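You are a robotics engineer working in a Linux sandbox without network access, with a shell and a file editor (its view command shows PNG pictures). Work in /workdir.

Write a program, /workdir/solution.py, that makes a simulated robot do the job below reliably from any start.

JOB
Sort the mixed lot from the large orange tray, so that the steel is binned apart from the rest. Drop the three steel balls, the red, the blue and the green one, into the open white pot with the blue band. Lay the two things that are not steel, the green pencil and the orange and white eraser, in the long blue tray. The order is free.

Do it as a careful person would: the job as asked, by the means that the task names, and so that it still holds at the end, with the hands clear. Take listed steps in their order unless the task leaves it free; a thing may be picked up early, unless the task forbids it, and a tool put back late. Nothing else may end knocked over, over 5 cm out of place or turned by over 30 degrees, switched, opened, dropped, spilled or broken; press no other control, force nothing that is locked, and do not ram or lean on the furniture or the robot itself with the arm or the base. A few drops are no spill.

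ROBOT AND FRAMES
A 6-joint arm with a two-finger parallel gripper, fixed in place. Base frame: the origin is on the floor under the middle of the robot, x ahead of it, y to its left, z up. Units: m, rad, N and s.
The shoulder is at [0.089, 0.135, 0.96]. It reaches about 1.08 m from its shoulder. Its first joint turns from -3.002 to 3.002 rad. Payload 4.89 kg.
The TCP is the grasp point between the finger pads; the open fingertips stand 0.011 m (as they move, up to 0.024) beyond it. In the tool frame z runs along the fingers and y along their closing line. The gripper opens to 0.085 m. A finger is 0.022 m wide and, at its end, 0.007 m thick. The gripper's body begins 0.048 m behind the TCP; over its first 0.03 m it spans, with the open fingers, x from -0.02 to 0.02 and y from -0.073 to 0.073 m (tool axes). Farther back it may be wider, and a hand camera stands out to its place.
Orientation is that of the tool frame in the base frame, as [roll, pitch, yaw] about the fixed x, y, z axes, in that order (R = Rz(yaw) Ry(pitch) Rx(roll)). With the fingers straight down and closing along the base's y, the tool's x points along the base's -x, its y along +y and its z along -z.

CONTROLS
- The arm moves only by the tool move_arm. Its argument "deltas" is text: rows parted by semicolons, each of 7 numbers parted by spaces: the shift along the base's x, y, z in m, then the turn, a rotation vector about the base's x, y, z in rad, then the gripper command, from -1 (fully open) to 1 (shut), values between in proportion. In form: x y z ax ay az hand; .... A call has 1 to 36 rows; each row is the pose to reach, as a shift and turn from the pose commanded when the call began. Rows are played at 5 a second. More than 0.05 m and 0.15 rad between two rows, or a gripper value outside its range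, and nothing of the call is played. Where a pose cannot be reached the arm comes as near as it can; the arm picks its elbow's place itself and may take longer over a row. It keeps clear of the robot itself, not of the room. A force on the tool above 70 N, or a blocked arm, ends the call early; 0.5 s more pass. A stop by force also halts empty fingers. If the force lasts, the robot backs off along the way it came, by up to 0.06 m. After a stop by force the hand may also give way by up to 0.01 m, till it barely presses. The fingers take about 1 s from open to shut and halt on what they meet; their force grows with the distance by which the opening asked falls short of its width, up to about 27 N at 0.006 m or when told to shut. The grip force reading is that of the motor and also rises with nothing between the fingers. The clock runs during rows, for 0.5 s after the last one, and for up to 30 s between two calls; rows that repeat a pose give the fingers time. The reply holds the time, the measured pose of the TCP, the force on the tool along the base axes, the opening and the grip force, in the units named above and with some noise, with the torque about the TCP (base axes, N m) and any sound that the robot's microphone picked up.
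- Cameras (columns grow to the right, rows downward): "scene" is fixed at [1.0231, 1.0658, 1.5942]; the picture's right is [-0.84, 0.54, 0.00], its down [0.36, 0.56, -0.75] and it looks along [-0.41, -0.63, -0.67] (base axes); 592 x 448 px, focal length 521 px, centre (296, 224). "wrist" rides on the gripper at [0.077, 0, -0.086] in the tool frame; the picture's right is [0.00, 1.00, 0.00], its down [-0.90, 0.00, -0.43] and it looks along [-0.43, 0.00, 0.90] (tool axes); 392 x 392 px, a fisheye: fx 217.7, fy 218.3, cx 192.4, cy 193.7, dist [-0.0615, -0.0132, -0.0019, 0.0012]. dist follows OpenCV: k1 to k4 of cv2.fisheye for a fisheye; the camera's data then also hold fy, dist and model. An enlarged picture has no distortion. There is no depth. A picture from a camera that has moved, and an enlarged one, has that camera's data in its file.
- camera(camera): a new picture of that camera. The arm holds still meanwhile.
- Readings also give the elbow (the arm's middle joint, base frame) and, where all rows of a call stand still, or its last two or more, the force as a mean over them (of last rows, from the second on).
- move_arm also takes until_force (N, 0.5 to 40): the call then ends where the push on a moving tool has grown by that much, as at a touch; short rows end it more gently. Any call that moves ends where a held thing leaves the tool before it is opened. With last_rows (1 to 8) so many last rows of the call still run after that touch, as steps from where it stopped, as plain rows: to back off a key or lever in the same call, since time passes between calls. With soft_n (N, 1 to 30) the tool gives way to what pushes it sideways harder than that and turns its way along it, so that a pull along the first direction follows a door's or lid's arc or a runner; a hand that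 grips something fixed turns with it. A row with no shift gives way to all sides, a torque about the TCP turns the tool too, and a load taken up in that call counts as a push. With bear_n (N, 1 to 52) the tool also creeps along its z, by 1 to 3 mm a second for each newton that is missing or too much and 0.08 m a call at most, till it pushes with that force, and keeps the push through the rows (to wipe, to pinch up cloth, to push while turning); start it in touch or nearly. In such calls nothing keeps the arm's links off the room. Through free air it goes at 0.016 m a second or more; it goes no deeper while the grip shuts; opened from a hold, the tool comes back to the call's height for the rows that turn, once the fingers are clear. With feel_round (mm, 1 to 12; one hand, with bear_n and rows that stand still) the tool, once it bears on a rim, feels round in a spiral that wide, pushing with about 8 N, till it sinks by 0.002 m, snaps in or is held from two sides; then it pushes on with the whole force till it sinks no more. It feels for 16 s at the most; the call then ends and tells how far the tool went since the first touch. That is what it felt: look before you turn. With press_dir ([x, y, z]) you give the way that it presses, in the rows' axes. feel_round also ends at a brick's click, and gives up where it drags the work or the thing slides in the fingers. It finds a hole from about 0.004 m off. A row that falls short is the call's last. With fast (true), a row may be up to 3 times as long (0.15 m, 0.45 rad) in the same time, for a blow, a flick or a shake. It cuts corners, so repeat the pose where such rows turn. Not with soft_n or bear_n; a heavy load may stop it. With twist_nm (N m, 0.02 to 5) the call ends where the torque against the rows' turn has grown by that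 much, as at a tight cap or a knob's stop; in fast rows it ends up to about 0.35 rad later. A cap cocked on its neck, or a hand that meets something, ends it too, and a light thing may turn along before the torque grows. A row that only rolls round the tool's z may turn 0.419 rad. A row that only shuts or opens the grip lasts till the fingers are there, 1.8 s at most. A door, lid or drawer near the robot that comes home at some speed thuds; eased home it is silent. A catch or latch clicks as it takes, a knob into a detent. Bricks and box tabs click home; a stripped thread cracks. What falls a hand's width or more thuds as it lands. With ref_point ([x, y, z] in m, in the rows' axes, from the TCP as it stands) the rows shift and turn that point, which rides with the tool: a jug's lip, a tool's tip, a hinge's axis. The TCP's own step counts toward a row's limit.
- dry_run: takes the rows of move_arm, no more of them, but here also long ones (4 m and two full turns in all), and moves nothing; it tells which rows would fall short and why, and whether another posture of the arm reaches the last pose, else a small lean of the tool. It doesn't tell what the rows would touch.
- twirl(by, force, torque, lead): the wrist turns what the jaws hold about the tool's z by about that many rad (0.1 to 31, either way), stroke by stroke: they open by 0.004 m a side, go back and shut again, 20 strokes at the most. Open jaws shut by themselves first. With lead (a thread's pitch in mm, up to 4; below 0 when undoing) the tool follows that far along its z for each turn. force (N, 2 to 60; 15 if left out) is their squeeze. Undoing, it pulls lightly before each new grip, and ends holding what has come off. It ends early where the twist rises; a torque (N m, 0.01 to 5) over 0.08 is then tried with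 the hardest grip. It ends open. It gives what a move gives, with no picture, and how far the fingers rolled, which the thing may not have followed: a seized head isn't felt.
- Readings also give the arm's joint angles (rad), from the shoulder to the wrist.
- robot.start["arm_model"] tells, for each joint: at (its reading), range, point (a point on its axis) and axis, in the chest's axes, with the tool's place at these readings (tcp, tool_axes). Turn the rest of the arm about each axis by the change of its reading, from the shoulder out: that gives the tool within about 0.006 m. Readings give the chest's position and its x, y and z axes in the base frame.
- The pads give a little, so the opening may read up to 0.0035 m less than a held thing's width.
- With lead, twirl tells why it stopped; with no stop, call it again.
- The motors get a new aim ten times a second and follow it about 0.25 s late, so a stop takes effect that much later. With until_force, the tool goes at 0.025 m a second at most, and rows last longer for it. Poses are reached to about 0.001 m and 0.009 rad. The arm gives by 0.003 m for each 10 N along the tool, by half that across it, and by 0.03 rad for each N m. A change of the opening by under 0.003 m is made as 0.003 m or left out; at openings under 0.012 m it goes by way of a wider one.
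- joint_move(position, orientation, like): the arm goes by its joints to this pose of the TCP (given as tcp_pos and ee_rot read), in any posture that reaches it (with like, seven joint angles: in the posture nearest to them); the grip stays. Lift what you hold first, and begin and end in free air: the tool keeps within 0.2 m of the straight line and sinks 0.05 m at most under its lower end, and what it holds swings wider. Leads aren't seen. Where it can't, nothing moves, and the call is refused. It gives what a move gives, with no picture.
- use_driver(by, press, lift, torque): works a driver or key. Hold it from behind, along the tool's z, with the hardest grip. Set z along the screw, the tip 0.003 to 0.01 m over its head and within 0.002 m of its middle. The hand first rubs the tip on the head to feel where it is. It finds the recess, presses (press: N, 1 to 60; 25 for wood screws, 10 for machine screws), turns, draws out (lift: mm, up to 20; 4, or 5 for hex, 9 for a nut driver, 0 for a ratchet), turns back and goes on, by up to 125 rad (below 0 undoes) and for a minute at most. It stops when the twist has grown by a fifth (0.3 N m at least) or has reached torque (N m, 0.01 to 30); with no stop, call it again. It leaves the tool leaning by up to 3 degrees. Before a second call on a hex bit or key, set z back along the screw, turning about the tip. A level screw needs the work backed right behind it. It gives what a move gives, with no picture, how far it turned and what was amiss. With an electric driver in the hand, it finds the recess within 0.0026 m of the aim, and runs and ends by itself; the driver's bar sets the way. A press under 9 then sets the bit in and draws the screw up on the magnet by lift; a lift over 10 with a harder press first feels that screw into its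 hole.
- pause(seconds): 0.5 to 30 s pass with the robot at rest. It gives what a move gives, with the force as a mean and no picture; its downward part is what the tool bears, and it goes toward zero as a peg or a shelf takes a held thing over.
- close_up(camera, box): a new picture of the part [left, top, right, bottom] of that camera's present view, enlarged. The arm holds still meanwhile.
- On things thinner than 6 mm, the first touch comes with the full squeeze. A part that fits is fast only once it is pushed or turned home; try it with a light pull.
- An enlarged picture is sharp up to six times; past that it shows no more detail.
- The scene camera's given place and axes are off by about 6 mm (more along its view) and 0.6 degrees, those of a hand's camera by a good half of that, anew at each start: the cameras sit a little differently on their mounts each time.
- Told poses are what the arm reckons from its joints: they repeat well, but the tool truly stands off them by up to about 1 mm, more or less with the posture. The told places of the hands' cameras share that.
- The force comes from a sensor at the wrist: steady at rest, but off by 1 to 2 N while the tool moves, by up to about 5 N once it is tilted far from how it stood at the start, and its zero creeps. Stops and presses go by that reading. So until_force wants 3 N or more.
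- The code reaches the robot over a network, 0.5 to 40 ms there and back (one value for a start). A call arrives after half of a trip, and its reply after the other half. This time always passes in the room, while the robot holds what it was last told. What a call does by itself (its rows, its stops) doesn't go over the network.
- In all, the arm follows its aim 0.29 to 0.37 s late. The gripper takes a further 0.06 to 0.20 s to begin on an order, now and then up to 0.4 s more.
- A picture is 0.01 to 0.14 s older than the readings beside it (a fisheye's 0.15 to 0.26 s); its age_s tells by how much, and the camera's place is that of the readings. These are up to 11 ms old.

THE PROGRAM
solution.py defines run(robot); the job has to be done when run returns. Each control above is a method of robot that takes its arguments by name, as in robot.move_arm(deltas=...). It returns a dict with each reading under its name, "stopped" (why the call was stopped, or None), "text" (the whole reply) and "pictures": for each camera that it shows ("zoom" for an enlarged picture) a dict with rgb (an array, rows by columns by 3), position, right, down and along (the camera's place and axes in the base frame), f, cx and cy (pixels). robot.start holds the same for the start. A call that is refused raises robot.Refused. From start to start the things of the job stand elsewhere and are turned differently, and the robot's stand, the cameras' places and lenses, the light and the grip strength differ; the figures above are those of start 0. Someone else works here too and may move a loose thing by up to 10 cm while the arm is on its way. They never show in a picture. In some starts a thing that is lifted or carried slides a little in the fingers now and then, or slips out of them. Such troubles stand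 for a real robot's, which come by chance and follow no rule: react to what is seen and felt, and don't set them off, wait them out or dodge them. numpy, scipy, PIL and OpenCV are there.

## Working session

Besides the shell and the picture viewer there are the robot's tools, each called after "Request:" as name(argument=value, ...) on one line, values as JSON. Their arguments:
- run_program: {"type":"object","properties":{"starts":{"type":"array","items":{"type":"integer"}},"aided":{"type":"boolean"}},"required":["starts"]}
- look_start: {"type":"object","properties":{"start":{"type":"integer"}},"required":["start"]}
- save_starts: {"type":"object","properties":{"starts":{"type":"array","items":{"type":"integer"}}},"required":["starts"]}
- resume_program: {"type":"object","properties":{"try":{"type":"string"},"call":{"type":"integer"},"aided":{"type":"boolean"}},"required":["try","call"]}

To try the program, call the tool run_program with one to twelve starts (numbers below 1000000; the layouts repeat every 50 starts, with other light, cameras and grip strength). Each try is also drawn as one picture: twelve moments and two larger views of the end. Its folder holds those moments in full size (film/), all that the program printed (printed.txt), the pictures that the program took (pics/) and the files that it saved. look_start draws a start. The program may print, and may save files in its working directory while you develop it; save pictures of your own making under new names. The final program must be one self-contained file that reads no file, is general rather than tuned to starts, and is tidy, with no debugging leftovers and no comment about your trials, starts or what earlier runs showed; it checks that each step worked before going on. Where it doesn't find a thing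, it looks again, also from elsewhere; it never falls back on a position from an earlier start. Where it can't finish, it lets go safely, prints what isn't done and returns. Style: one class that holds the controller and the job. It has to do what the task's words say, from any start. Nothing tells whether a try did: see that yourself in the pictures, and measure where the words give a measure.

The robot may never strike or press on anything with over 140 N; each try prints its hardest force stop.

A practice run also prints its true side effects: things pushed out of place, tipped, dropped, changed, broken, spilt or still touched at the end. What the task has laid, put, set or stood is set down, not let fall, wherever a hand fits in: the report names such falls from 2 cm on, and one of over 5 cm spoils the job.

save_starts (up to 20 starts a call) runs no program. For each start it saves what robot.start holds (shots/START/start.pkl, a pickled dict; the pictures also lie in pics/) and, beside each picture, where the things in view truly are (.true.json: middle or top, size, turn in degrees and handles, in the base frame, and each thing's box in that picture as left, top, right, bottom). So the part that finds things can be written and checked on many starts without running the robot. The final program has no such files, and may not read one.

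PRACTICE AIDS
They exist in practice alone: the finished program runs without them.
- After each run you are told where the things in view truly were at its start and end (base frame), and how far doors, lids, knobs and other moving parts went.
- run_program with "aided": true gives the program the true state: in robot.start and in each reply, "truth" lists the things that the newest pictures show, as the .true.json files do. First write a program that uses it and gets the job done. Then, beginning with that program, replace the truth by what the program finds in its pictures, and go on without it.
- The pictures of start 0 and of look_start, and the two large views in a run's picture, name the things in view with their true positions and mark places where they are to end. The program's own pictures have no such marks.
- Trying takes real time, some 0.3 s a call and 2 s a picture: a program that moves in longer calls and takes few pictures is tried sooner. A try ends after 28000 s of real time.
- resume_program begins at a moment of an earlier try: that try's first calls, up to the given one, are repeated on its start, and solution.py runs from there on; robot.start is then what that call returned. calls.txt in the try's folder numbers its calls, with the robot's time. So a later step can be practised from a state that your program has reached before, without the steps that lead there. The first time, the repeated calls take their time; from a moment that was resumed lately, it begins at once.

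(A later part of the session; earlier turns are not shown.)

```bash
cd /workdir && wc -l core.py && cat -n core.py | sed -n 1,520p
```

```text
885 core.py
     1	"""Sort the orange tray: the steel balls go into the pot, pencil and eraser into the blue tray.
     2	
     3	Things are found by fitting simple models (coloured patches and outlines) to the pictures. A
     4	thing's place is [x, y, yaw] in the base frame; a pose of the tool is (position, rotation).
     5	"""
     6	from itertools import product
     7	
     8	import cv2
     9	import numpy as np
    10	from scipy.optimize import least_squares
    11	from scipy.spatial.transform import Rotation
    12	
    13	UP = np.array([0.0, 0.0, 1.0])
    14	
    15	# The hand.
    16	FULL_OPENING = 0.0853
    17	HAND_CAMERA = np.array([0.077, 0.0, -0.086])
    18	PAD_HALF_WIDTH, PAD_THICKNESS = 0.011, 0.007
    19	FINGER_PARTS = (  # half width, thickness from the pad's face, distance back from the tip
    20	    (PAD_HALF_WIDTH, PAD_THICKNESS, 0.0), (0.007, 0.0135, 0.0065), (0.018, 0.032, 0.042))
    21	ROLL_LIMIT = 2.97
    22	ROLL_OUTWARD = 2.85  # the wrist's roll that has the camera on the side away from the robot
    23	
    24	# The things: half length, half width and height above the trays' floor.
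    25	BALLS = ("red ball", "blue ball", "green ball")
    26	LOT = ("pencil", "eraser") + BALLS
    27	TRAYS = ("orange tray", "blue tray")
    28	VESSELS = ("pot", "blue tray", "orange tray")
    29	HOME = {name: "pot" if name in BALLS else "blue tray" for name in LOT}
    30	SIZE = {
    31	    "pencil": (0.086, 0.0037, 0.0072),
    32	    "eraser": (0.031, 0.011, 0.012),
    33	    "orange tray": (0.0997, 0.0697, 0.014),
    34	    "blue tray": (0.1097, 0.0498, 0.012),
    35	    "pot": (0.0411, 0.0411, 0.058),
    36	    **{ball: (0.00635, 0.00635, 0.0127) for ball in BALLS},
    37	}
    38	WALL = 0.0022
    39	LEAST_SCORE = {"orange tray": 0.5, "blue tray": 0.6, "pot": 0.62, **{name: 0.76 for name in LOT}}
    40	
    41	BENCH_HEIGHT = 0.8    # first guess only; the height is measured
    42	CLEAR_HEIGHT = 0.108  # TCP over the floor, with the fingertips above everything of the job
    43	LOW_HEIGHT = 0.063    # the same, with the fingertips above the trays and what lies in them
    44	OVERVIEW = (0.004, 0.0, 0.164)  # where a thing that is looked at lies in the tool frame
    45	CALIBRATION_VIEWS = (           # the same for the balls, with the wrist's roll and the tool's lean
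    46	    ((0.07, 0.0, 0.17), ROLL_OUTWARD, 0), ((0.0, 0.0, 0.075), ROLL_OUTWARD, 0), ((0.0, -0.08, 0.17), 1.4, 0),
    47	    ((0.0, 0.0, 0.075), 0, 0), ((0.02, 0.0, 0.11), 0, 0.45), ((0.07, 0.07, 0.17), 0, 0))
    48	ATTEMPTS = 8
    49	
    50	
    51	class Mishap(Exception):
    52	    """A step did not go as planned, and may be tried again."""
    53	
    54	
    55	class GiveUp(Exception):
    56	    """There is no use in trying again."""
    57	
    58	
    59	def unit(v):
    60	    return v / np.linalg.norm(v, axis=-1, keepdims=True)
    61	
    62	
    63	def level(angle):
    64	    """The horizontal unit vector at this angle."""
    65	    return np.stack([np.cos(angle), np.sin(angle), np.zeros_like(angle)], axis=-1)
    66	
    67	
    68	def wrap(angle, period=2 * np.pi):
    69	    return (angle + period / 2) % period - period / 2
    70	
    71	
    72	def ramp(values, low, high):
    73	    return np.clip((values - low) / (high - low), 0, 1)
    74	
    75	
    76	def grid(xs, ys, zs):
    77	    return np.array(list(product(np.atleast_1d(xs), np.atleast_1d(ys), np.atleast_1d(zs))), float)
    78	
    79	
    80	def circle(radius, z, count, half_angle=np.pi):
    81	    """Points on a circle, or on its arc about +x, and their outward normals."""
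    82	    normals = level((2 * np.arange(count) + 1 - count) / count * half_angle)
    83	    return radius * normals + z * UP, normals
    84	
    85	
    86	def rectangle(half_x, half_y, z, spacing):
    87	    """Points on a rectangle's sides and their outward normals."""
    88	    xs, ys = (np.arange(1 - n, n, 2) * h / n for h in (half_x, half_y) for n in [round(2 * h / spacing)])
    89	    sides, ends = grid(xs, (-half_y, half_y), z), grid((-half_x, half_x), ys, z)
    90	    return np.vstack([sides, ends]), np.sign(np.vstack([sides * (0, 1, 0), ends * (1, 0, 0)]))
    91	
    92	
    93	def apart(a, b):
    94	    return np.hypot(a[0] - b[0], a[1] - b[1])
    95	
    96	
    97	def to_base(points, place):
    98	    """Points (x, y) of a thing's own frame, in the base frame."""
    99	    c, s = np.cos(place[2]), np.sin(place[2])
   100	    return np.asarray(points)[..., :2] @ [[c, s], [-s, c]] + place[:2]
   101	
   102	
   103	def to_local(points, place):
   104	    c, s = np.cos(place[2]), np.sin(place[2])
   105	    return (np.asarray(points)[..., :2] - place[:2]) @ [[c, -s], [s, c]]
   106	
   107	
   108	def box_distance(points, half_x, half_y):
   109	    """Signed distance of points (x, y) from a centred rectangle, negative inside it."""
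   110	    over = np.abs(points) - (half_x, half_y)
   111	    return np.linalg.norm(np.maximum(over, 0), axis=-1) + np.minimum(over.max(axis=-1), 0)
   112	
   113	
   114	class Sorter:
   115	    """The controller and the job."""
   116	
   117	    def __init__(self, robot):
   118	        self.robot = robot
   119	        self.reading = robot.start
   120	        self.aim = self.pose()            # the pose last commanded
   121	        self.opening = FULL_OPENING       # the opening last commanded
   122	        self.held = None                  # what the fingers hold, and how
   123	        self.where = {}                   # name -> place, as last seen
   124	        self.floor = BENCH_HEIGHT + 0.002  # height of the trays' floor
   125	        self.mount = np.zeros(6)          # hand camera's true shift and turn on its mount
   126	        self.before_nudge = {}            # name -> all places, before that thing was first nudged
   127	        self.models = self.build_models()
   128	
   129	        arm = robot.start["arm_model"]
   130	        point, axis = np.array(arm["point"]), np.array(arm["axis"])
   131	        self.root = point[0] + robot.start["chest position"]
   132	        self.side_offset = (point[5] - point[0]) @ axis[1]
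   133	        self.arm_length = sum(np.linalg.norm(np.cross(point[b] - point[a], axis[1]))
   134	                              for a, b in ((1, 3), (3, 4)))
   135	        self.wrist_length = abs((point[6] - point[5]) @ axis[5])
   136	        self.hand_length = abs((arm["tcp"] - point[5]) @ axis[6])
   137	
   138	    # ------------------------------------------------------------------ seeing
   139	
   140	    @staticmethod
   141	    def build_models():
   142	        """The ways each thing may look, in its own frame.
   143	
   144	        A part is ("is" or "not", colour, points) or ("edge", points, normals). The seed
   145	        (colour, x, z, radius) is a patch that is looked for first. Places are tried at `step`
   146	        apart and turned by `turn`; a model without a turn faces the camera.
   147	        """
   148	        def disc(radius, z):
   149	            return np.vstack([circle(radius, z, 12)[0], circle(radius / 2, z, 6)[0]])
   150	
   151	        models = {}
   152	        for ball in BALLS:
   153	            colour, radius = ball.split()[0], SIZE[ball][0]
   154	            models[ball] = [dict(seed=(colour, 0, radius, 0.003), step=0.003, sphere=radius, strict=2, parts=[
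   155	                ("is", colour, disc(0.004, 0)),
   156	                ("not", colour, circle(0.0095, 0, 16)[0]),
   157	                ("edge", *circle(radius, 0, 24))])]
   158	
   159	        paint = np.linspace(-0.059, 0.069, 24)
   160	        sides = grid(paint, (-0.0036, 0.0036), 0.004)
   161	        models["pencil"] = [dict(seed=("green", 0, 0.004, 0.002), step=0.003, turn=0.06, strict=2, parts=[
   162	            ("is", "green", grid(paint, (-0.0015, 0.0015), 0.004)),
   163	            ("not", "green", grid(paint[::2], (-0.008, 0.008), 0.004)),
   164	            ("not", "green", grid((-0.072, -0.068, -0.065, 0.075, 0.078, 0.082), 0, 0.004)),
   165	            ("not", "warm", grid(np.linspace(-0.073, -0.065, 4), (-0.001, 0.001), 0.005)),
   166	            ("edge", sides, np.sign(sides * (0, 1, 0)))])]
   167	
   168	        models["eraser"] = [dict(seed=("white", 0.02, top, half_y / 2), step=0.003, turn=0.1, strict=2, parts=[
   169	            ("is", "white", grid(np.linspace(0.011, 0.028, 4), np.linspace(0.0025 - half_y, half_y - 0.0025, 4), top)),
   170	            ("is", "warm", grid(np.linspace(-0.025, 0.006, 6), (0.003 - half_y, half_y - 0.003), top)),
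   171	            ("not", "white", rectangle(0.016, half_y + 0.005, top / 2, 0.008)[0] + (0.02, 0, 0)),
   172	            ("edge", *rectangle(0.0302, half_y, top, 0.003))])
   173	            for half_y, top in ((0.011, 0.012), (0.006, 0.022))]  # flat, or on its edge
   174	
   175	        for tray in TRAYS:
   176	            colour, (half_x, half_y, top) = tray.split()[0], SIZE[tray]
   177	            models[tray] = [dict(seed=(colour, 0, top / 2, 0.7 * half_y), step=0.008, turn=0.1, parts=[
   178	                ("is", colour, rectangle(half_x - 0.007, half_y - 0.007, top / 2, 0.015)[0]),
   179	                ("not", colour, rectangle(half_x + 0.009, half_y + 0.009, top / 2, 0.015)[0]),
   180	                ("edge", *rectangle(half_x, half_y, top, 0.01)),
   181	                ("edge", *rectangle(half_x - WALL, half_y - WALL, top, 0.01))])]
   182	
   183	        radius, _, top = SIZE["pot"]
   184	        mouth = [("is", "grey", disc(0.034, top)), ("edge", *circle(radius, top, 36))]
   185	        from_above = dict(seed=("grey", 0, top, 0.03), step=0.005, parts=mouth + [
   186	            ("is", "white", circle(radius - WALL / 2, top, 24)[0]),
   187	            ("not", "white", circle(radius + 0.005, top, 24)[0]),
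   188	            ("edge", *circle(radius - WALL, top, 36))])
   189	        from_aside = dict(seed=("blue", radius, 0.028, 0.002), step=0.005, parts=mouth + [
   190	            ("is", "blue", np.vstack([circle(radius, z, 12, 1.2)[0] for z in (0.021, 0.035)])),
   191	            ("not", "blue", np.vstack([circle(radius, z, 12, 1.0)[0] for z in (0.007, 0.049)]))])
   192	        models["pot"] = [from_above, from_aside]
   193	        return models
   194	
   195	    def make_view(self, picture, on_hand):
   196	        """A picture as colour maps (NaN where the hand hides it) with its camera's geometry."""
   197	        rgb = cv2.GaussianBlur(picture["rgb"].astype(np.float32), (0, 0), 0.6)
   198	        tone = np.log(rgb + 10)
   199	        rg, gb = tone[..., 0] - tone[..., 1], tone[..., 1] - tone[..., 2]
   200	        warm = ramp(np.minimum(rg, gb + 0.1), 0.12, 0.25)
   201	        redness = (rgb[..., 0] - rgb[..., 1]) / np.maximum(rgb[..., 0] - rgb[..., 2], 10) + rg / 4
   202	        wood = np.percentile(redness[warm > 0.99], 35) if (warm > 0.99).any() else 0.55
   203	        grey = 1 - ramp(np.maximum(np.abs(rg), np.abs(gb)), 0.13, 0.26)
   204	        maps = dict(
   205	            tone=tone, warm=warm, grey=grey,
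   206	            white=grey * ramp(rgb.min(axis=2), 100, 160),
   207	            orange=warm * ramp(redness, wood + 0.01, wood + 0.1),
   208	            red=ramp(np.minimum(rg - gb, rg - 0.3), 0.2, 0.5),
   209	            green=ramp(np.minimum(0.1 - rg, gb - 0.1), 0.0, 0.18),
   210	            blue=ramp(np.minimum(-gb, -(rg + gb) / 2), 0.1, 0.22))
   211	        view = dict(
   212	            maps=maps, dist=picture.get("dist"),
   213	            focal=np.array([picture["f"], picture.get("fy", picture["f"])]),
   214	            centre=np.array([picture["cx"], picture["cy"]]),
   215	            told=(np.array(picture["position"]), np.array([picture[k] for k in ("right", "down", "along")])))
   216	        view["position"], view["axes"] = view["told"]
   217	        if on_hand:
   218	            hidden = self.hidden_by_hand(view, rgb.shape[:2])
   219	            for values in maps.values():
   220	                values[hidden] = np.nan
   221	            view["position"], view["axes"] = self.mounted(view, self.mount)
   222	        return view
   223	
   224	    @staticmethod
   225	    def mounted(view, mount):
   226	        """Position and axes of the hand camera, given its error on the mount."""
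   227	        position, axes = view["told"]
   228	        return position + mount[:3] @ axes, Rotation.from_rotvec(mount[3:]).as_matrix() @ axes
   229	
   230	    def hidden_by_hand(self, view, shape):
   231	        """The pixels that may show the fingers, what they hold or the lens's dark border."""
   232	        rays = (np.dstack(np.indices(shape)[::-1]) - view["centre"]) / view["focal"]
   233	        radius = np.linalg.norm(rays, axis=2) + 1e-9
   234	        angle = np.arctan(radius)
   235	        if view["dist"] is not None:
   236	            angle = radius * (1 - view["dist"][0] * radius ** 2 - 2 * view["dist"][1] * radius ** 4)
   237	        rays = np.dstack([rays * (np.sin(angle) / radius)[..., None], np.cos(angle)])
   238	        rays = rays @ view["told"][1] @ self.pose()[1]
   239	        width = self.reading["grip_width"]
   240	        tip = self.tip_length(width)
   241	
   242	        near = HAND_CAMERA + rays * (0.064 / np.maximum(-rays[..., :1], 1e-6))
   243	        across, depth = np.abs(near[..., 1]), near[..., 2]
   244	        hidden = depth < tip + 0.004
   245	        hidden &= (across < width / 2 + 0.022) | (depth < -0.005)
   246	        if self.held:
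   247	            top = HAND_CAMERA + rays * ((tip - 0.006 - HAND_CAMERA[2]) / np.maximum(rays[..., 2:], 1e-6))
   248	            own = to_local(top, np.append(self.held["offset"][:2], self.held["turn"]))
   249	            hidden |= box_distance(own, *SIZE[self.held["name"]][:2]) < 0.007
   250	        else:
   251	            hidden &= (1.35 * across > width / 2 - 0.003) | (depth < -0.035)
   252	        if view["dist"] is not None:
   253	            hidden |= radius > 0.96
   254	        return hidden
   255	
   256	    @staticmethod
   257	    def project(view, points):
   258	        local = (points - view["position"]) @ view["axes"].T
   259	        depth = np.where(local[..., 2] > 0.01, local[..., 2], np.nan)
   260	        plane = local[..., :2] / depth[..., None]
   261	        if view["dist"] is not None:
   262	            radius = np.hypot(plane[..., 0], plane[..., 1]) + 1e-9
   263	            angle = np.arctan(radius)
   264	            stretch = np.polyval([*view["dist"][::-1], 1], angle * angle)
   265	            plane = plane * (angle * stretch / radius)[..., None]
   266	        return plane * view["focal"] + view["centre"]
   267	
   268	    def sample(self, view, colour, points):
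   269	        pixels = np.nan_to_num(self.project(view, points), nan=-9).clip(-9, 9999).astype(np.float32)
   270	        return cv2.remap(view["maps"][colour], pixels, None, cv2.INTER_LINEAR,
   271	                         borderMode=cv2.BORDER_CONSTANT, borderValue=(np.nan,) * 4)
< truncated lines 274-282 >
...es[:, :2], np.full(len(places), self.floor + model.get("sphere", 0))])
   281	        to_camera = view["position"] - origins
   282	        if "sphere" in model:
   283	            z = unit(to_camera)
   284	            x = unit(np.cross(view["axes"][1], z))
   285	        else:
   286	            z, x = np.broadcast_to(UP, origins.shape), level(places[:, 2])
   287	        frames = np.stack([x, np.cross(z, x), z], axis=1)
   288	        pixel = np.median(np.linalg.norm(to_camera, axis=1)) / view["focal"][0]
   289	        slack = max(slack, 0.9 * pixel, 0.0005)
   290	
   291	        def at(colour, points):
   292	            return self.sample(view, colour, origins[:, None] + points @ frames)
   293	
   294	        total = np.ones(len(places))
   295	        for kind, first, second in model["parts"]:
   296	            if kind == "edge":
   297	                jump = np.abs(at("tone", first + slack * second) - at("tone", first - slack * second)).mean(axis=2)
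   298	                values = jump / (jump + 0.12)
   299	            else:
   300	                values = at(first, second) if kind == "is" else 1 - at(first, second)
   301	            total *= self.seen_mean(values) ** (model.get("strict", 1) if kind == "not" else 1) + 0.01
   302	        return total ** (1 / len(model["parts"]))
   303	
   304	    def refine(self, view, model, place):
   305	        """Climb from a place to the best fit near it; gives (score, place)."""
   306	        turns = np.array([0, -1, 1]) * model["turn"] / 2 if "turn" in model else 0
   307	        moves = grid((0, -model["step"] / 2, model["step"] / 2), (0, -model["step"] / 2, model["step"] / 2), turns)
   308	        scale = 1.0
   309	        for _ in range(60):
   310	            trials = np.column_stack([to_base(scale * moves, place), place[2] + scale * moves[:, 2]])
   311	            scores = self.score(view, model, trials, scale * model["step"] / 4)
   312	            best = scores.argmax()
   313	            place = trials[best]
   314	            if best == 0:
   315	                scale /= 2
   316	                if scale * model["step"] < 0.0003:
   317	                    break
   318	        return scores[best], place
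   319	
   320	    def match(self, view, name, around, radius):
   321	        """The best fits (score, place) of a thing within a radius of a point, the best first."""
   322	        def in_batches(function, rows):
   323	            return np.concatenate([function(part) for part in np.array_split(rows, len(rows) // 4000 + 1)])
   324	
   325	        fits = []
   326	        for model in self.models[name]:
   327	            if around is self.where.get(name):
   328	                fits.append(self.refine(view, model, around))
   329	            colour, seed_x, seed_z, seed_radius = model["seed"]
   330	            steps = np.arange(-radius - seed_x, radius + seed_x, model["step"])
   331	            spots = np.dstack(np.meshgrid(steps, steps, 0.0)).reshape(-1, 3)
   332	            spots = spots[np.linalg.norm(spots, axis=1) <= radius + seed_x] + (*around[:2], self.floor + seed_z)
   333	            patch = np.vstack([circle(seed_radius, 0, 6)[0], np.zeros(3)])
   334	            strength = in_batches(lambda part: self.seen_mean(self.sample(view, colour, part[:, None] + patch)), spots)
   335	            turns = np.arange(0, np.pi if name in TRAYS else 2 * np.pi, model.get("turn", 7.0))
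   336	            keep = np.argsort(-strength)[:60000 // len(turns)]
   337	            spots = np.repeat(spots[keep[strength[keep] > 0.3]], len(turns), axis=0)
   338	            if not len(spots):
   339	                continue
   340	            to_camera = view["position"] - spots
   341	            yaws = np.resize(turns, len(spots)) if "turn" in model else np.arctan2(to_camera[:, 1], to_camera[:, 0])
   342	            places = np.column_stack([(spots - seed_x * level(yaws))[:, :2], yaws])
   343	            scores = in_batches(lambda part: self.score(view, model, part, model["step"] / 2), places)
   344	            for _ in range(4):
   345	                place = places[scores.argmax()]
   346	                if scores.max() > 0.2:
   347	                    fits.append(self.refine(view, model, place))
   348	                scores[np.linalg.norm(places[:, :2] - place[:2], axis=1) < 2.5 * model["step"]] = 0
   349	        return sorted(fits, key=lambda fit: 0.05 * apart(fit[1], around) / radius - fit[0])
   350	
   351	    def take_view(self, camera):
   352	        return self.make_view(self.robot.camera(camera=camera)["pictures"][camera], camera == "wrist")
   353	
   354	    def look(self, spot, radius):
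   355	        """Two views from the hand: one enlarged about a spot, and the whole one."""
   356	        whole = self.take_view("wrist")
   357	        size = whole["maps"]["grey"].shape[0]
   358	        ring = self.project(whole, circle(radius, self.floor, 12)[0] + (*spot[:2], 0))
   359	        ring = np.nan_to_num(ring, nan=size / 2)
   360	        half = np.clip(np.ptp(ring, axis=0).max() / 2, size / 10, size / 3.2)
   361	        middle = np.clip((ring.min(axis=0) + ring.max(axis=0)) / 2, half, size - half)
   362	        box = [int(edge) for edge in (*(middle - half), *(middle + half))]
   363	        return self.make_view(self.robot.close_up(camera="wrist", box=box)["pictures"]["zoom"], True), whole
   364	
   365	    def find(self, name, views, around, radius):
   366	        """A thing's place in the first of the views that shows it well, or None."""
   367	        half_x, half_y, top = SIZE[name]
   368	        corners = grid((-half_x, half_x), (-half_y, half_y), 0)
   369	        for view in views:
   370	            for score, place in self.match(view, name, around, radius)[:1]:
   371	                pixels = self.project(view, np.column_stack([to_base(corners, place), [self.floor + top] * 4]))
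   372	                cut_off = not ((pixels > 0) & (pixels < view["maps"]["grey"].shape[::-1])).all()
   373	                unmoved = around is self.where.get(name) and apart(place, around) < 0.005
   374	                if score > LEAST_SCORE[name] - 0.12 * unmoved and (view is views[-1] or not cut_off):
   375	                    return place
   376	        return None
   377	
   378	    def notice(self, names, views, spot):
   379	        """Bring the places of those things that were near a spot up to date; gives the ones seen."""
   380	        seen = set()
   381	        for name in names:
   382	            last = self.where.get(name)
   383	            if last is not None and apart(last, spot) < 0.12 + SIZE[name][0]:
   384	                place = self.find(name, views, last, 0.11)
   385	                if place is not None:
   386	                    self.where[name] = place
   387	                    seen.add(name)
   388	        return seen
   389	
   390	    def spots_to_search(self, name):
   391	        """Where to look for a thing: the likely places first, then the bench around them."""
   392	        likely = [self.where[key] for key in (name, HOME.get(name), "orange tray") if key in self.where]
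   393	        yield from likely[:1]
   394	        scene = self.take_view("scene")
   395	        if name not in LOT:
   396	            likely = [place for _, place in self.match(scene, name, self.root, 1.15)[:3]]
   397	        yield from likely
   398	        along = scene["axes"][2]
   399	        middle = self.where.get(name, scene["position"] + along * (self.floor - scene["position"][2]) / along[2])
   400	        steps = np.arange(-3, 4) * 0.22
   401	        for spot in sorted(grid(steps, steps, 0) + middle, key=lambda spot: apart(spot, middle)):
   402	            if 0.5 < apart(spot, self.root) < 1.12 and apart(spot, middle) < 0.7:
   403	                yield spot
   404	
   405	    def locate(self, name):
   406	        """Find a thing and look at it from above; gives the things seen there."""
   407	        if not self.held:
   408	            self.opening = FULL_OPENING
   409	        for spot in self.spots_to_search(name):
   410	            for _ in range(3):
   411	                pot = spot if name == "pot" else self.where.get("pot", self.root)
   412	                into_pot = apart(spot, pot) < SIZE["pot"][0]
   413	                pose = self.view_into(pot) if into_pot else self.view_onto(spot)
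   414	                if pose is None:
   415	                    break
   416	                self.travel(pose)
   417	                views = self.look(spot, 0.075 if into_pot else 0.14)
   418	                place = self.find(name, views, spot, 0.2)
   419	                if place is None:
   420	                    break
   421	                if apart(place, spot) < 0.015:
   422	                    self.where[name] = place
   423	                    others = [other for other in self.where if other not in (name, self.held and self.held["name"])]
   424	                    return {name} | self.notice(others, views, place)
   425	                spot = place
   426	        raise GiveUp(f"the {name} is nowhere to be seen")
   427	
   428	    def calibrate(self):
   429	        """Measure the hand camera's error and the floor's height by seeing the balls from several sides."""
   430	        balls = [ball for ball in BALLS if ball in self.where]
   431	        sightings = []
   432	        side = np.copysign(1, self.roll(*self.aim))
   433	        for offset, roll, lean in CALIBRATION_VIEWS:
   434	            spot = np.mean([self.where[ball] for ball in balls], axis=0)
   435	            self.travel(self.view_onto(spot, offset, side * roll, lean))
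   436	            views = self.look(spot, 0.035 + max(apart(spot, self.where[ball]) for ball in balls))[:1]
   437	            for ball in self.notice(balls, views, spot):
   438	                centre = np.append(self.where[ball][:2], self.floor + SIZE[ball][0])
   439	                sightings.append((views[0], balls.index(ball), views[0]["axes"] @ unit(centre - views[0]["position"])))
   440	
   441	        def misses(unknowns):
   442	            mount, floor, places = unknowns[:6], unknowns[6], unknowns[7:].reshape(-1, 2)
   443	            rows = [mount / (0.003, 0.003, 0.006, 0.008, 0.008, 0.008), [(floor - self.floor) / 0.01]]
   444	            for view, index, ray in sightings:
   445	                position, axes = self.mounted(view, mount)
   446	                centre = np.append(places[index], floor + SIZE[balls[index]][0])
   447	                rows.append(np.cross(axes @ (centre - position), ray)[:2] / 0.0003)
   448	            return np.concatenate(rows)
   449	
   450	        guess = np.concatenate([self.mount, [self.floor], *(self.where[ball][:2] for ball in balls)])
   451	        fit = least_squares(misses, guess, x_scale=0.003, loss="soft_l1", f_scale=2.0)
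   452	        if len(sightings) < 3 * len(balls) or np.abs(fit.fun).max() > 6:
   453	            raise Mishap("the views of the balls do not agree")
   454	        self.mount, self.floor = fit.x[:6], fit.x[6]
   455	
   456	    # ------------------------------------------------------------------ moving
   457	
   458	    def pose(self):
   459	        return np.array(self.reading["tcp_pos"]), Rotation.from_euler("xyz", self.reading["ee_rot"]).as_matrix()
   460	
   461	    @staticmethod
   462	    def tip_length(opening):
   463	        """How far the fingertips stand beyond the TCP."""
   464	        return np.sqrt(0.057 ** 2 - (opening / 2 - 0.0063) ** 2) - 0.0327
   465	
   466	    def posture(self, position, axis):
   467	        """For a TCP and tool axis: the arm's swing, the wrist's outward direction and the reach to spare."""
   468	        wrist = position - self.hand_length * axis - self.root
   469	        swing = np.arctan2(wrist[1], wrist[0]) - np.arcsin(self.side_offset / np.hypot(wrist[0], wrist[1]))
   470	        across = level(swing + np.pi / 2)
   471	        outward = unit(np.cross(axis, across))
   472	        stretch = np.linalg.norm(wrist - self.wrist_length * outward - self.side_offset * across)
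   473	        return swing, outward, self.arm_length - stretch
   474	
   475	    def roll(self, position, rotation):
   476	        outward = self.posture(position, rotation[:, 2])[1]
   477	        return np.arctan2(outward @ rotation[:, 1], -outward @ rotation[:, 0])
   478	
   479	    def rolled(self, position, axis, roll):
   480	        """The tool's rotation with this axis and this roll of the wrist."""
   481	        outward = self.posture(position, axis)[1]
   482	        x = -outward * np.cos(roll) - np.cross(axis, outward) * np.sin(roll)
   483	        return np.column_stack([x, np.cross(axis, x), axis])
   484	
   485	    @staticmethod
   486	    def upright(heading):
   487	        return np.column_stack([level(heading), level(heading - np.pi / 2), -UP])
   488	
   489	    def leaned(self, point, rotation, offset, back=0.0, least=0.0):
   490	        """The pose that puts an offset of the tool at a point, leaning outward as far as reach demands.
   491	
   492	        The pose is also in reach when drawn back along the tool. None where there is no such pose.
   493	        """
   494	        hinge = level(self.posture(point, -UP)[0] - np.pi / 2)
   495	        for lean in np.arange(least, 0.9, 0.02):
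   496	            turned = Rotation.from_rotvec(lean * hinge).as_matrix() @ rotation
   497	            position, axis = point - turned @ offset, turned[:, 2]
   498	            if all(self.posture(position - d * axis, axis)[2] > 0.008 for d in (0, back)):
   499	                return (position, turned) if abs(self.roll(position, turned)) < ROLL_LIMIT else None
   500	        return None
   501	
   502	    def view_onto(self, spot, offset=OVERVIEW, roll=None, lean=0.0):
   503	        """A pose from which the hand camera sees a spot on the floor, in front of the fingers."""
   504	        point = np.append(spot[:2], self.floor)
   505	        if roll is None:
   506	            roll = np.clip(self.roll(*self.aim), -ROLL_OUTWARD, ROLL_OUTWARD) * (apart(spot, self.root) < 1.0)
   507	        return self.leaned(point, self.rolled(point, -UP, roll), offset, least=lean)
   508	
   509	    def view_into(self, pot):
   510	        """A pose with the hand camera straight above the pot, so that all of its bottom is seen."""
   511	        point = np.append(pot[:2], self.floor + 0.23)
   512	        return self.leaned(point, self.facing_inward(point), HAND_CAMERA, least=0.1)
   513	
   514	    def facing_inward(self, point):
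   515	        return self.rolled(point, -UP, np.copysign(ROLL_OUTWARD, self.roll(*self.aim)))
   516	
   517	    def raised(self, pose, height):
   518	        """The pose drawn back along the tool to at least a height over the floor, and kept in reach."""
   519	        position, axis = pose[0], pose[1][:, 2]
   520	        position = position + axis * max(self.floor + height - position[2], 0) / axis[2]
```

```bash
cd /workdir && cat -n core.py | sed -n '520,1100p'
```

```text
   520	        position = position + axis * max(self.floor + height - position[2], 0) / axis[2]
   521	        while self.posture(position, axis)[2] < 0.005:
   522	            position = position - 0.002 * level(self.posture(position, axis)[0])
   523	        return position, pose[1]
   524	
   525	    def play(self, poses, **guard):
   526	        """Send poses to the arm; False where a guarded move ends at a touch."""
   527	        hand = np.clip(1 - 2 * self.opening / FULL_OPENING, -1, 1)
   528	        while poses:
   529	            rows = []
   530	            for position, rotation in poses[:36]:
   531	                turn = Rotation.from_matrix(rotation @ self.aim[1].T).as_rotvec()
   532	                if np.linalg.norm(turn) > 2.9:
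   533	                    break
   534	                rows.append(" ".join(f"{value:.5f}" for value in (*(position - self.aim[0]), *turn, hand)))
   535	            self.reading = self.robot.move_arm(deltas=";".join(rows), **guard)
   536	            self.aim, poses = poses[len(rows) - 1], poses[len(rows):]
   537	            stopped = self.reading["stopped"]
   538	            if stopped or np.linalg.norm(self.pose()[0] - self.aim[0]) > 0.006:
   539	                self.aim = self.pose()
   540	                if guard and stopped and self.still_holding():
   541	                    return False
   542	                raise Mishap(stopped or "the arm fell short")
   543	        return True
   544	
   545	    def move(self, *goals, step=0.04, **guard):
   546	        """Go through poses in straight lines, rolling the wrist the way that its range allows."""
   547	        poses = []
   548	        for (p0, r0), (p1, r1) in zip((self.aim,) + goals, goals):
   549	            roll0, roll1, length = self.roll(p0, r0), self.roll(p1, r1), np.linalg.norm(p1 - p0)
   550	            turn = abs(roll1 - roll0) + np.linalg.norm(r1[:, 2] - r0[:, 2]) + 2 * length
   551	            count = int(max(length / step, turn / 0.135)) + 1
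   552	            for part in np.arange(1, count + 1) / count:
   553	                position, axis = p0 + part * (p1 - p0), unit(r0[:, 2] + part * (r1[:, 2] - r0[:, 2]))
   554	                poses.append((position, self.rolled(position, axis, roll0 + part * (roll1 - roll0))))
   555	        return self.play(poses + poses[-1:] * (1 if guard else 2), **guard)
   556	
   557	    def travel(self, goal, height=CLEAR_HEIGHT):
   558	        """Go up to a height, across and down to a pose."""
   559	        if goal is None:
   560	            raise Mishap("the place is out of reach")
   561	        self.move(self.raised(self.aim, height), self.raised(goal, height), goal, step=0.02 if self.held else 0.04)
   562	
   563	    def withdraw(self, height=CLEAR_HEIGHT):
   564	        self.move(self.raised(self.aim, height), step=0.02)
   565	
   566	    def grip(self, opening):
   567	        self.opening = opening
   568	        self.play([self.aim] * 4)
   569	
   570	    def feel_down(self, pose, force):
   571	        """Go down along the tool to a pose, or a little past it, till a touch; gives the height over the pose."""
   572	        position, rotation = pose
   573	        if self.move((position - 0.008 * rotation[:, 2], rotation), step=0.005, until_force=force + 0.5):
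   574	            self.move((position + 0.007 * rotation[:, 2], rotation), step=0.002, until_force=force)
   575	        return self.aim[0][2] - position[2]
   576	
   577	    def shift(self, by, step=0.005):
   578	        self.move((self.aim[0] + by, self.aim[1]), step=step)
   579	
   580	    # ------------------------------------------------------------------ planning
   581	
   582	    def obstacles(self, without):
   583	        """Points on the outlines of all known things but one, at their tops and halfway up."""
   584	        points = []
   585	        for name, place in self.where.items():
   586	            half_x, half_y, top = SIZE[name]
   587	            if name == without:
   588	                continue
   589	            if name == "pot" or name in BALLS:
   590	                outline = circle(half_x, 0, 12 if name in BALLS else 80)[0]
   591	            else:
   592	                insets = (0, WALL) if name in TRAYS else (0,)
   593	                outline = np.vstack([rectangle(half_x - d, half_y - d, 0, 0.003)[0] for d in insets])
   594	            outline = to_base(outline, place)
   595	            points += [np.column_stack([outline, np.full(len(outline), self.floor + z)]) for z in (top, top / 2)]
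   596	        return np.vstack(points)
   597	
   598	    @staticmethod
   599	    def clearance(points, opening):
   600	        """The room between points, given from the fingertips in tool axes, and the fingers' way down."""
   601	        room = np.inf
   602	        for half_width, thickness, setback in FINGER_PARTS:
   603	            aside = box_distance(points[..., :2], half_width, opening / 2 + thickness)
   604	            below = points[..., 2] + setback
   605	            distance = np.where((aside > 0) & (below > 0), np.hypot(aside, below), np.maximum(aside, below))
   606	            room = np.minimum(room, distance.min(axis=-1, initial=1.0))
   607	        return room
   608	
   609	    def stances(self, point, headings):
   610	        """The tool's rotations that reach a point at these headings, with what speaks against each."""
   611	        now = self.roll(*self.aim)
   612	        for heading, pitch in product(headings, (0, -0.14, 0.14)):
   613	            rotation = self.upright(heading) @ Rotation.from_rotvec((0, pitch, 0)).as_matrix()
   614	            pose = self.leaned(point, rotation, (0, 0, self.tip_length(0)), back=0.04)
   615	            if pose is not None:
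   616	                yield heading, pose[1], 0.0002 * abs(self.roll(*pose) - now) + 0.007 * abs(pitch)
   617	
   618	    def plan_grasp(self, name):
   619	        """The grasp that leaves the fingers most room and holds the thing well, or None.
   620	
   621	        Its `tips` are the fingertips' middle at the touch of the floor, from the thing's place.
   622	        """
   623	        place, (half_x, half_y, top) = self.where[name], SIZE[name]
   624	        origin = np.append(place[:2], self.floor)
   625	        points = self.obstacles(name) - origin
   626	        points = points[np.linalg.norm(points[:, :2], axis=1) < half_x + 0.07]
   627	        if name in BALLS:
   628	            ways = [(np.arange(48) * np.pi / 24, 2 * half_y, np.linspace(-0.007, 0.007, 5))]
   629	        else:
   630	            ways = [(place[2] + np.array([0, np.pi]), 2 * half_y, np.linspace(-0.6, 0.6, 13) * half_x)]
   631	            if 2 * half_x < FULL_OPENING - 0.02:
   632	                ways.append((place[2] + np.array([-1, 1]) * np.pi / 2, 2 * half_x, np.linspace(-0.006, 0.006, 5)))
   633	
   634	        best, best_worth = None, -np.inf
   635	        for headings, width, offsets in ways:
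   636	            for heading, rotation, drawback in self.stances(origin, headings):
   637	                for gap in (0.008, 0.005, 0.003, 0.002):
   638	                    opening = width + 2 * gap
   639	                    lowest = np.abs(rotation[2, :2]) @ (PAD_HALF_WIDTH, opening / 2 + PAD_THICKNESS)
   640	                    tips = top / 2 * UP + offsets[:, None] * rotation[:, 0]
   641	                    bite = (lowest - tips[:, 2]) / rotation[2, 2]
   642	                    tips = tips + bite[:, None] * rotation[:, 2]
   643	                    room = np.minimum(self.clearance((points - tips[:, None]) @ rotation, opening), gap)
   644	                    worth = (np.minimum(room, 0.004) + 0.1 * np.minimum(room, gap) + np.minimum(bite, 0.004)
   645	                             - 0.0012 * np.abs(offsets) / offsets.max() - 0.001 * (offsets < -0.001)
   646	                             - 0.012 * width - drawback)
   647	                    worth[(room < 0.0012) | (bite < min(0.002, top / 2 - 0.0035))] = -np.inf
   648	                    pick = worth.argmax()
   649	                    if worth[pick] > best_worth:
   650	                        best_worth = worth[pick]
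   651	                        best = dict(tips=tips[pick], rotation=rotation, opening=opening, width=width,
   652	                                    turn=0.0 if name in BALLS else heading - place[2], room=room[pick])
   653	        return best
   654	
   655	    def plan_nudge(self, name):
   656	        """Where and how the shut fingertips fit on a thing's top, and the way that frees it."""
   657	        place, (half_x, half_y, top) = self.where[name], SIZE[name]
   658	        origin = np.append(place[:2], self.floor)
   659	        points = self.obstacles(name) - origin
   660	        points = points[np.linalg.norm(points[:, :2], axis=1) < half_x + 0.07]
   661	        best, best_worth = None, -np.inf
   662	        for _, rotation, drawback in self.stances(origin, np.arange(48) * np.pi / 24):
   663	            offsets = grid(np.linspace(-0.009, 0.009, 9), np.linspace(-0.005, 0.005, 5), 0)
   664	            tips = top * UP + offsets @ rotation.T
   665	            room = self.clearance((points - tips[:, None]) @ rotation, 0.002)
   666	            worth = np.minimum(room, 0.002) - 0.1 * np.linalg.norm(offsets, axis=1) - drawback
   667	            if worth.max() > best_worth:
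   668	                best, best_worth = (tips[worth.argmax()], rotation), worth.max()
   669	        if best is None or not len(points):
   670	            raise GiveUp("it is out of reach")
   671	        spine = level(place[2])
   672	        away = np.outer(np.clip(points @ spine, half_y - half_x, half_x - half_y), spine) - points * (1, 1, 0)
   673	        push = away / (np.linalg.norm(away, axis=1, keepdims=True) + 0.003) ** 4
   674	        return (*best, unit(push.sum(axis=0)))
   675	
   676	    def plan_lay(self):
   677	        """The pose that lays the held thing in the blue tray, clear of the walls and of what lies there."""
   678	        name, tray = self.held["name"], self.where["blue tray"]
   679	        half_x, half_y, _ = SIZE[name]
   680	        points = self.obstacles(name)
   681	        points = points[np.linalg.norm(points[:, :2] - tray[:2], axis=1) < 0.15]
   682	        spare_x, spare_y = np.subtract(SIZE["blue tray"], SIZE[name])[:2] - 0.012
   683	        near_side = np.sign(to_local(self.root, tray)[1])
   684	        wish = np.array([0, (0.021 if name == "pencil" else -0.014) * near_side])
   685	        opening = self.held["width"] + 0.008
   686	        best, best_worth = None, -np.inf
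   687	        for spot in grid(np.linspace(-spare_x, spare_x, 7), np.linspace(-spare_y, spare_y, 21), 0):
   688	            centre = np.append(to_base(spot, tray), self.floor)
   689	            room = box_distance(to_local(points, np.append(centre[:2], tray[2])), half_x, half_y).min()
   690	            for flip in (0, np.pi):
   691	                rotation = self.upright(tray[2] + self.held["turn"] + flip)
   692	                pose = self.leaned(centre, rotation, self.held["offset"], back=0.04)
   693	                if pose is None:
   694	                    continue
   695	                tips = pose[0] + self.tip_length(opening) * pose[1][:, 2]
   696	                fingers = self.clearance((points - tips) @ pose[1], opening)
   697	                worth = (min(room, 0.01) + min(fingers, 0.005) - 0.04 * np.linalg.norm(spot[:2] - wish)
   698	                         - 0.002 * abs(self.roll(*pose) - self.roll(*self.aim)) - 0.01 * np.hypot(*pose[1][:2, 2]))
   699	                if worth > best_worth:
   700	                    best, best_worth = pose, worth
   701	        return best
   702	
   703	    def plan_drop(self):
   704	        """The pose with the fingertips well inside the pot."""
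   705	        point = np.append(self.where["pot"][:2], self.floor + SIZE["pot"][2] - 0.024)
   706	        tips = (0, 0, self.tip_length(self.held["width"]))
   707	        return self.leaned(point, self.facing_inward(point), tips, back=0.06, least=0.1)
   708	
   709	    # ------------------------------------------------------------------ handling
   710	
   711	    def still_holding(self):
   712	        return not self.held or self.reading["grip_width"] > 0.4 * self.held["width"]
   713	
   714	    def reach_down(self, name, tips, rotation, opening):
   715	        """Hover over a thing, make sure of its place, then lower the fingers till they touch.
   716	
   717	        `tips` is where the fingertips are to touch, from the thing's place. Gives how much higher they did.
   718	        """
   719	        def pose():
   720	            return np.append(self.where[name][:2], self.floor) + tips - self.tip_length(opening) * rotation[:, 2], rotation
   721	
   722	        self.grip(opening)
   723	        hover = LOW_HEIGHT + 0.006 + 1.5 * tips[2]
   724	        for height in (CLEAR_HEIGHT, hover, hover):
   725	            expected = self.where[name]
   726	            self.travel(self.raised(pose(), hover), height)
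   727	            seen = self.notice([name], self.look(expected, SIZE[name][0] + 0.03), expected)
   728	            along, across = np.abs(to_local(self.where[name], expected))
   729	            shift = np.hypot(along / 4 if name == "pencil" else along, across)
   730	            turn = 0 if name in BALLS else abs(wrap(self.where[name][2] - expected[2], np.pi))
   731	            if not seen or shift > 0.01 or turn > 0.08:
   732	                raise Mishap("it has moved")
   733	            if shift < 0.003:
   734	                self.move(self.raised(pose(), LOW_HEIGHT - 0.004), step=0.01)
   735	                return self.feel_down(pose(), 3.5)
   736	        raise Mishap("it does not lie still")
   737	
   738	    def pick(self, name):
   739	        """Take a thing that has just been located, and lift it."""
   740	        grasp = self.plan_grasp(name)
   741	        if grasp is None:
   742	            self.nudge(name)
   743	            raise Mishap("there was no room for the fingers")
   744	        rotation, opening, width = grasp["rotation"], grasp["opening"], grasp["width"]
   745	        height = self.reach_down(name, grasp["tips"], rotation, opening)
   746	        if height > 0.0045:
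   747	            raise Mishap("a finger met something on its way down")
   748	        self.shift((0.001 + self.tip_length(width) - self.tip_length(opening)) * UP)
   749	        self.grip(0)
   750	        if not 0.4 * width < self.reading["grip_width"] < width + 0.003:
   751	            self.grip(opening)
   752	            raise Mishap("the fingers missed it")
   753	        origin = np.append(self.where[name][:2], self.floor + height)
   754	        self.held = dict(name=name, width=self.reading["grip_width"], turn=grasp["turn"],
   755	                         offset=(origin - self.aim[0]) @ rotation, taken_at=self.aim)
   756	        self.withdraw(LOW_HEIGHT)
   757	
   758	    def nudge(self, name):
   759	        """Draw a thing away from what hems it in, with a fingertip on its top."""
   760	        before = self.before_nudge.setdefault(name, dict(self.where))
   761	        if any(apart(self.where[vessel], before[vessel]) > 0.022 for vessel in VESSELS):
   762	            raise GiveUp("it cannot be freed without dragging something else along")
   763	        tips, rotation, way = self.plan_nudge(name)
   764	        self.reach_down(name, tips, rotation, 0.002)
   765	        self.shift(-0.001 * UP)
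   766	        self.shift(0.02 * way, step=0.004)
   767	
   768	    def carry_height(self, goal):
   769	        """Low, unless the pot is near the way."""
   770	        way = np.linspace(self.aim[0], goal[0], 40)[:, :2]
   771	        near_pot = np.linalg.norm(way - self.where["pot"][:2], axis=1).min() < 0.16
   772	        return CLEAR_HEIGHT if near_pot else LOW_HEIGHT
   773	
   774	    def bring_over(self, home, plan, height):
   775	        """Carry the held thing over its home and look, until that stands where it was expected."""
   776	        for _ in range(6):
   777	            expected, pose = self.where[home], plan()
   778	            if pose is None:
   779	                raise Mishap(f"the {home} is out of reach")
   780	            self.travel(self.raised(pose, height), self.carry_height(pose))
   781	            views = self.look(expected, SIZE[home][0] + 0.03)
   782	            if not self.still_holding():
   783	                raise Mishap("the fingers are empty")
   784	            if not self.notice([home], views, expected):
   785	                self.locate(home)
   786	                continue
   787	            if home in TRAYS:
   788	                self.notice([name for name in LOT if HOME[name] == home and name != self.held["name"]], views, expected)
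   789	            turned = abs(wrap(self.where[home][2] - expected[2], np.pi)) if home in TRAYS else 0
   790	            if apart(self.where[home], expected) < 0.004 and turned < 0.05:
   791	                pose = plan()
   792	                self.move(self.raised(pose, height), step=0.01)
   793	                return pose
   794	        raise Mishap(f"the {home} does not stand still")
   795	
   796	    def under_hand(self):
   797	        position, rotation = self.pose()
   798	        return np.append((position + rotation @ self.held["offset"])[:2],
   799	                         np.arctan2(rotation[1, 0], rotation[0, 0]) - self.held["turn"])
   800	
   801	    def let_go(self):
   802	        name, width = self.held["name"], self.held["width"]
   803	        self.where[name], self.held = self.under_hand(), None
   804	        self.grip(width + 0.009)
   805	        self.withdraw()
   806	
   807	    def lay(self):
   808	        pose = self.bring_over("blue tray", self.plan_lay, LOW_HEIGHT)
   809	        if self.feel_down(pose, 5) > 0.018:
   810	            raise Mishap("something is in the way in the blue tray")
   811	        self.shift(0.001 * UP)
   812	        self.let_go()
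   813	
   814	    def drop(self):
   815	        pose = self.bring_over("pot", self.plan_drop, CLEAR_HEIGHT)
   816	        if not self.move(pose, step=0.005, until_force=4) and self.aim[0][2] > pose[0][2] + 0.012:
   817	            raise Mishap("the fingers met the pot's rim")
   818	        self.let_go()
   819	
   820	    def recover(self):
   821	        """Get the hand empty and clear; what it still holds is set down where it was taken."""
   822	        if self.held and self.still_holding():
   823	            pose = self.held["taken_at"]
   824	            self.travel(self.raised(pose, LOW_HEIGHT), self.carry_height(pose))
   825	            self.feel_down(pose, 4)
   826	        if self.held:
   827	            self.let_go()
   828	        else:
   829	            self.withdraw()
   830	
   831	    # ------------------------------------------------------------------ the job
   832	
   833	    def lies_at_home(self, name):
   834	        place, home, (half_x, half_y, _) = self.where[name], self.where[HOME[name]], SIZE[name]
   835	        if name in BALLS:
   836	            return apart(place, home) < SIZE["pot"][0] - WALL
   837	        inside = box_distance(to_local(place, home), *SIZE["blue tray"][:2]) < 0
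   838	        return inside and box_distance(to_local(self.obstacles(name), place), half_x, half_y - 0.002).min() > 0
   839	
   840	    def is_sorted(self, name):
   841	        """Look for a thing, and tell whether it is seen to lie where it belongs."""
   842	        if HOME[name] not in self.locate(name) and self.lies_at_home(name):
   843	            self.locate(HOME[name])
   844	        return self.lies_at_home(name)
   845	
   846	    def survey(self):
   847	        """Find the pot, the trays and the lot, and get to know the hand camera."""
   848	        for name in VESSELS:
   849	            self.locate(name)
   850	        tray = self.where["orange tray"]
   851	        views = self.look(tray, 0.14)
   852	        for name in LOT:
   853	            place = self.find(name, views, tray, 0.12)
   854	            if place is not None:
   855	                self.where[name] = place
   856	        self.calibrate()
   857	
   858	    def sort(self, name):
   859	        """Bring one thing home; True once it is seen there."""
   860	        for attempt in range(ATTEMPTS + 1):
   861	            try:
   862	                if self.is_sorted(name):
   863	                    return True
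   864	                if attempt < ATTEMPTS:
   865	                    self.pick(name)
   866	                    self.drop() if name in BALLS else self.lay()
   867	            except Mishap as mishap:
   868	                print(f"{name}: {mishap}")
   869	                self.recover()
   870	            except GiveUp as reason:
   871	                print(f"{name}: {reason}")
   872	                self.recover()
   873	                break
   874	        return False
   875	
   876	    def work(self):
   877	        self.survey()
   878	        for name in LOT:
   879	            self.sort(name)
   880	        left = [name for name in reversed(LOT) if not self.sort(name)]
   881	        print("Not done: " + ", ".join(left) if left else "Everything is sorted.")
   882	
   883	
   884	def run(robot):
   885	    Sorter(robot).work()
```

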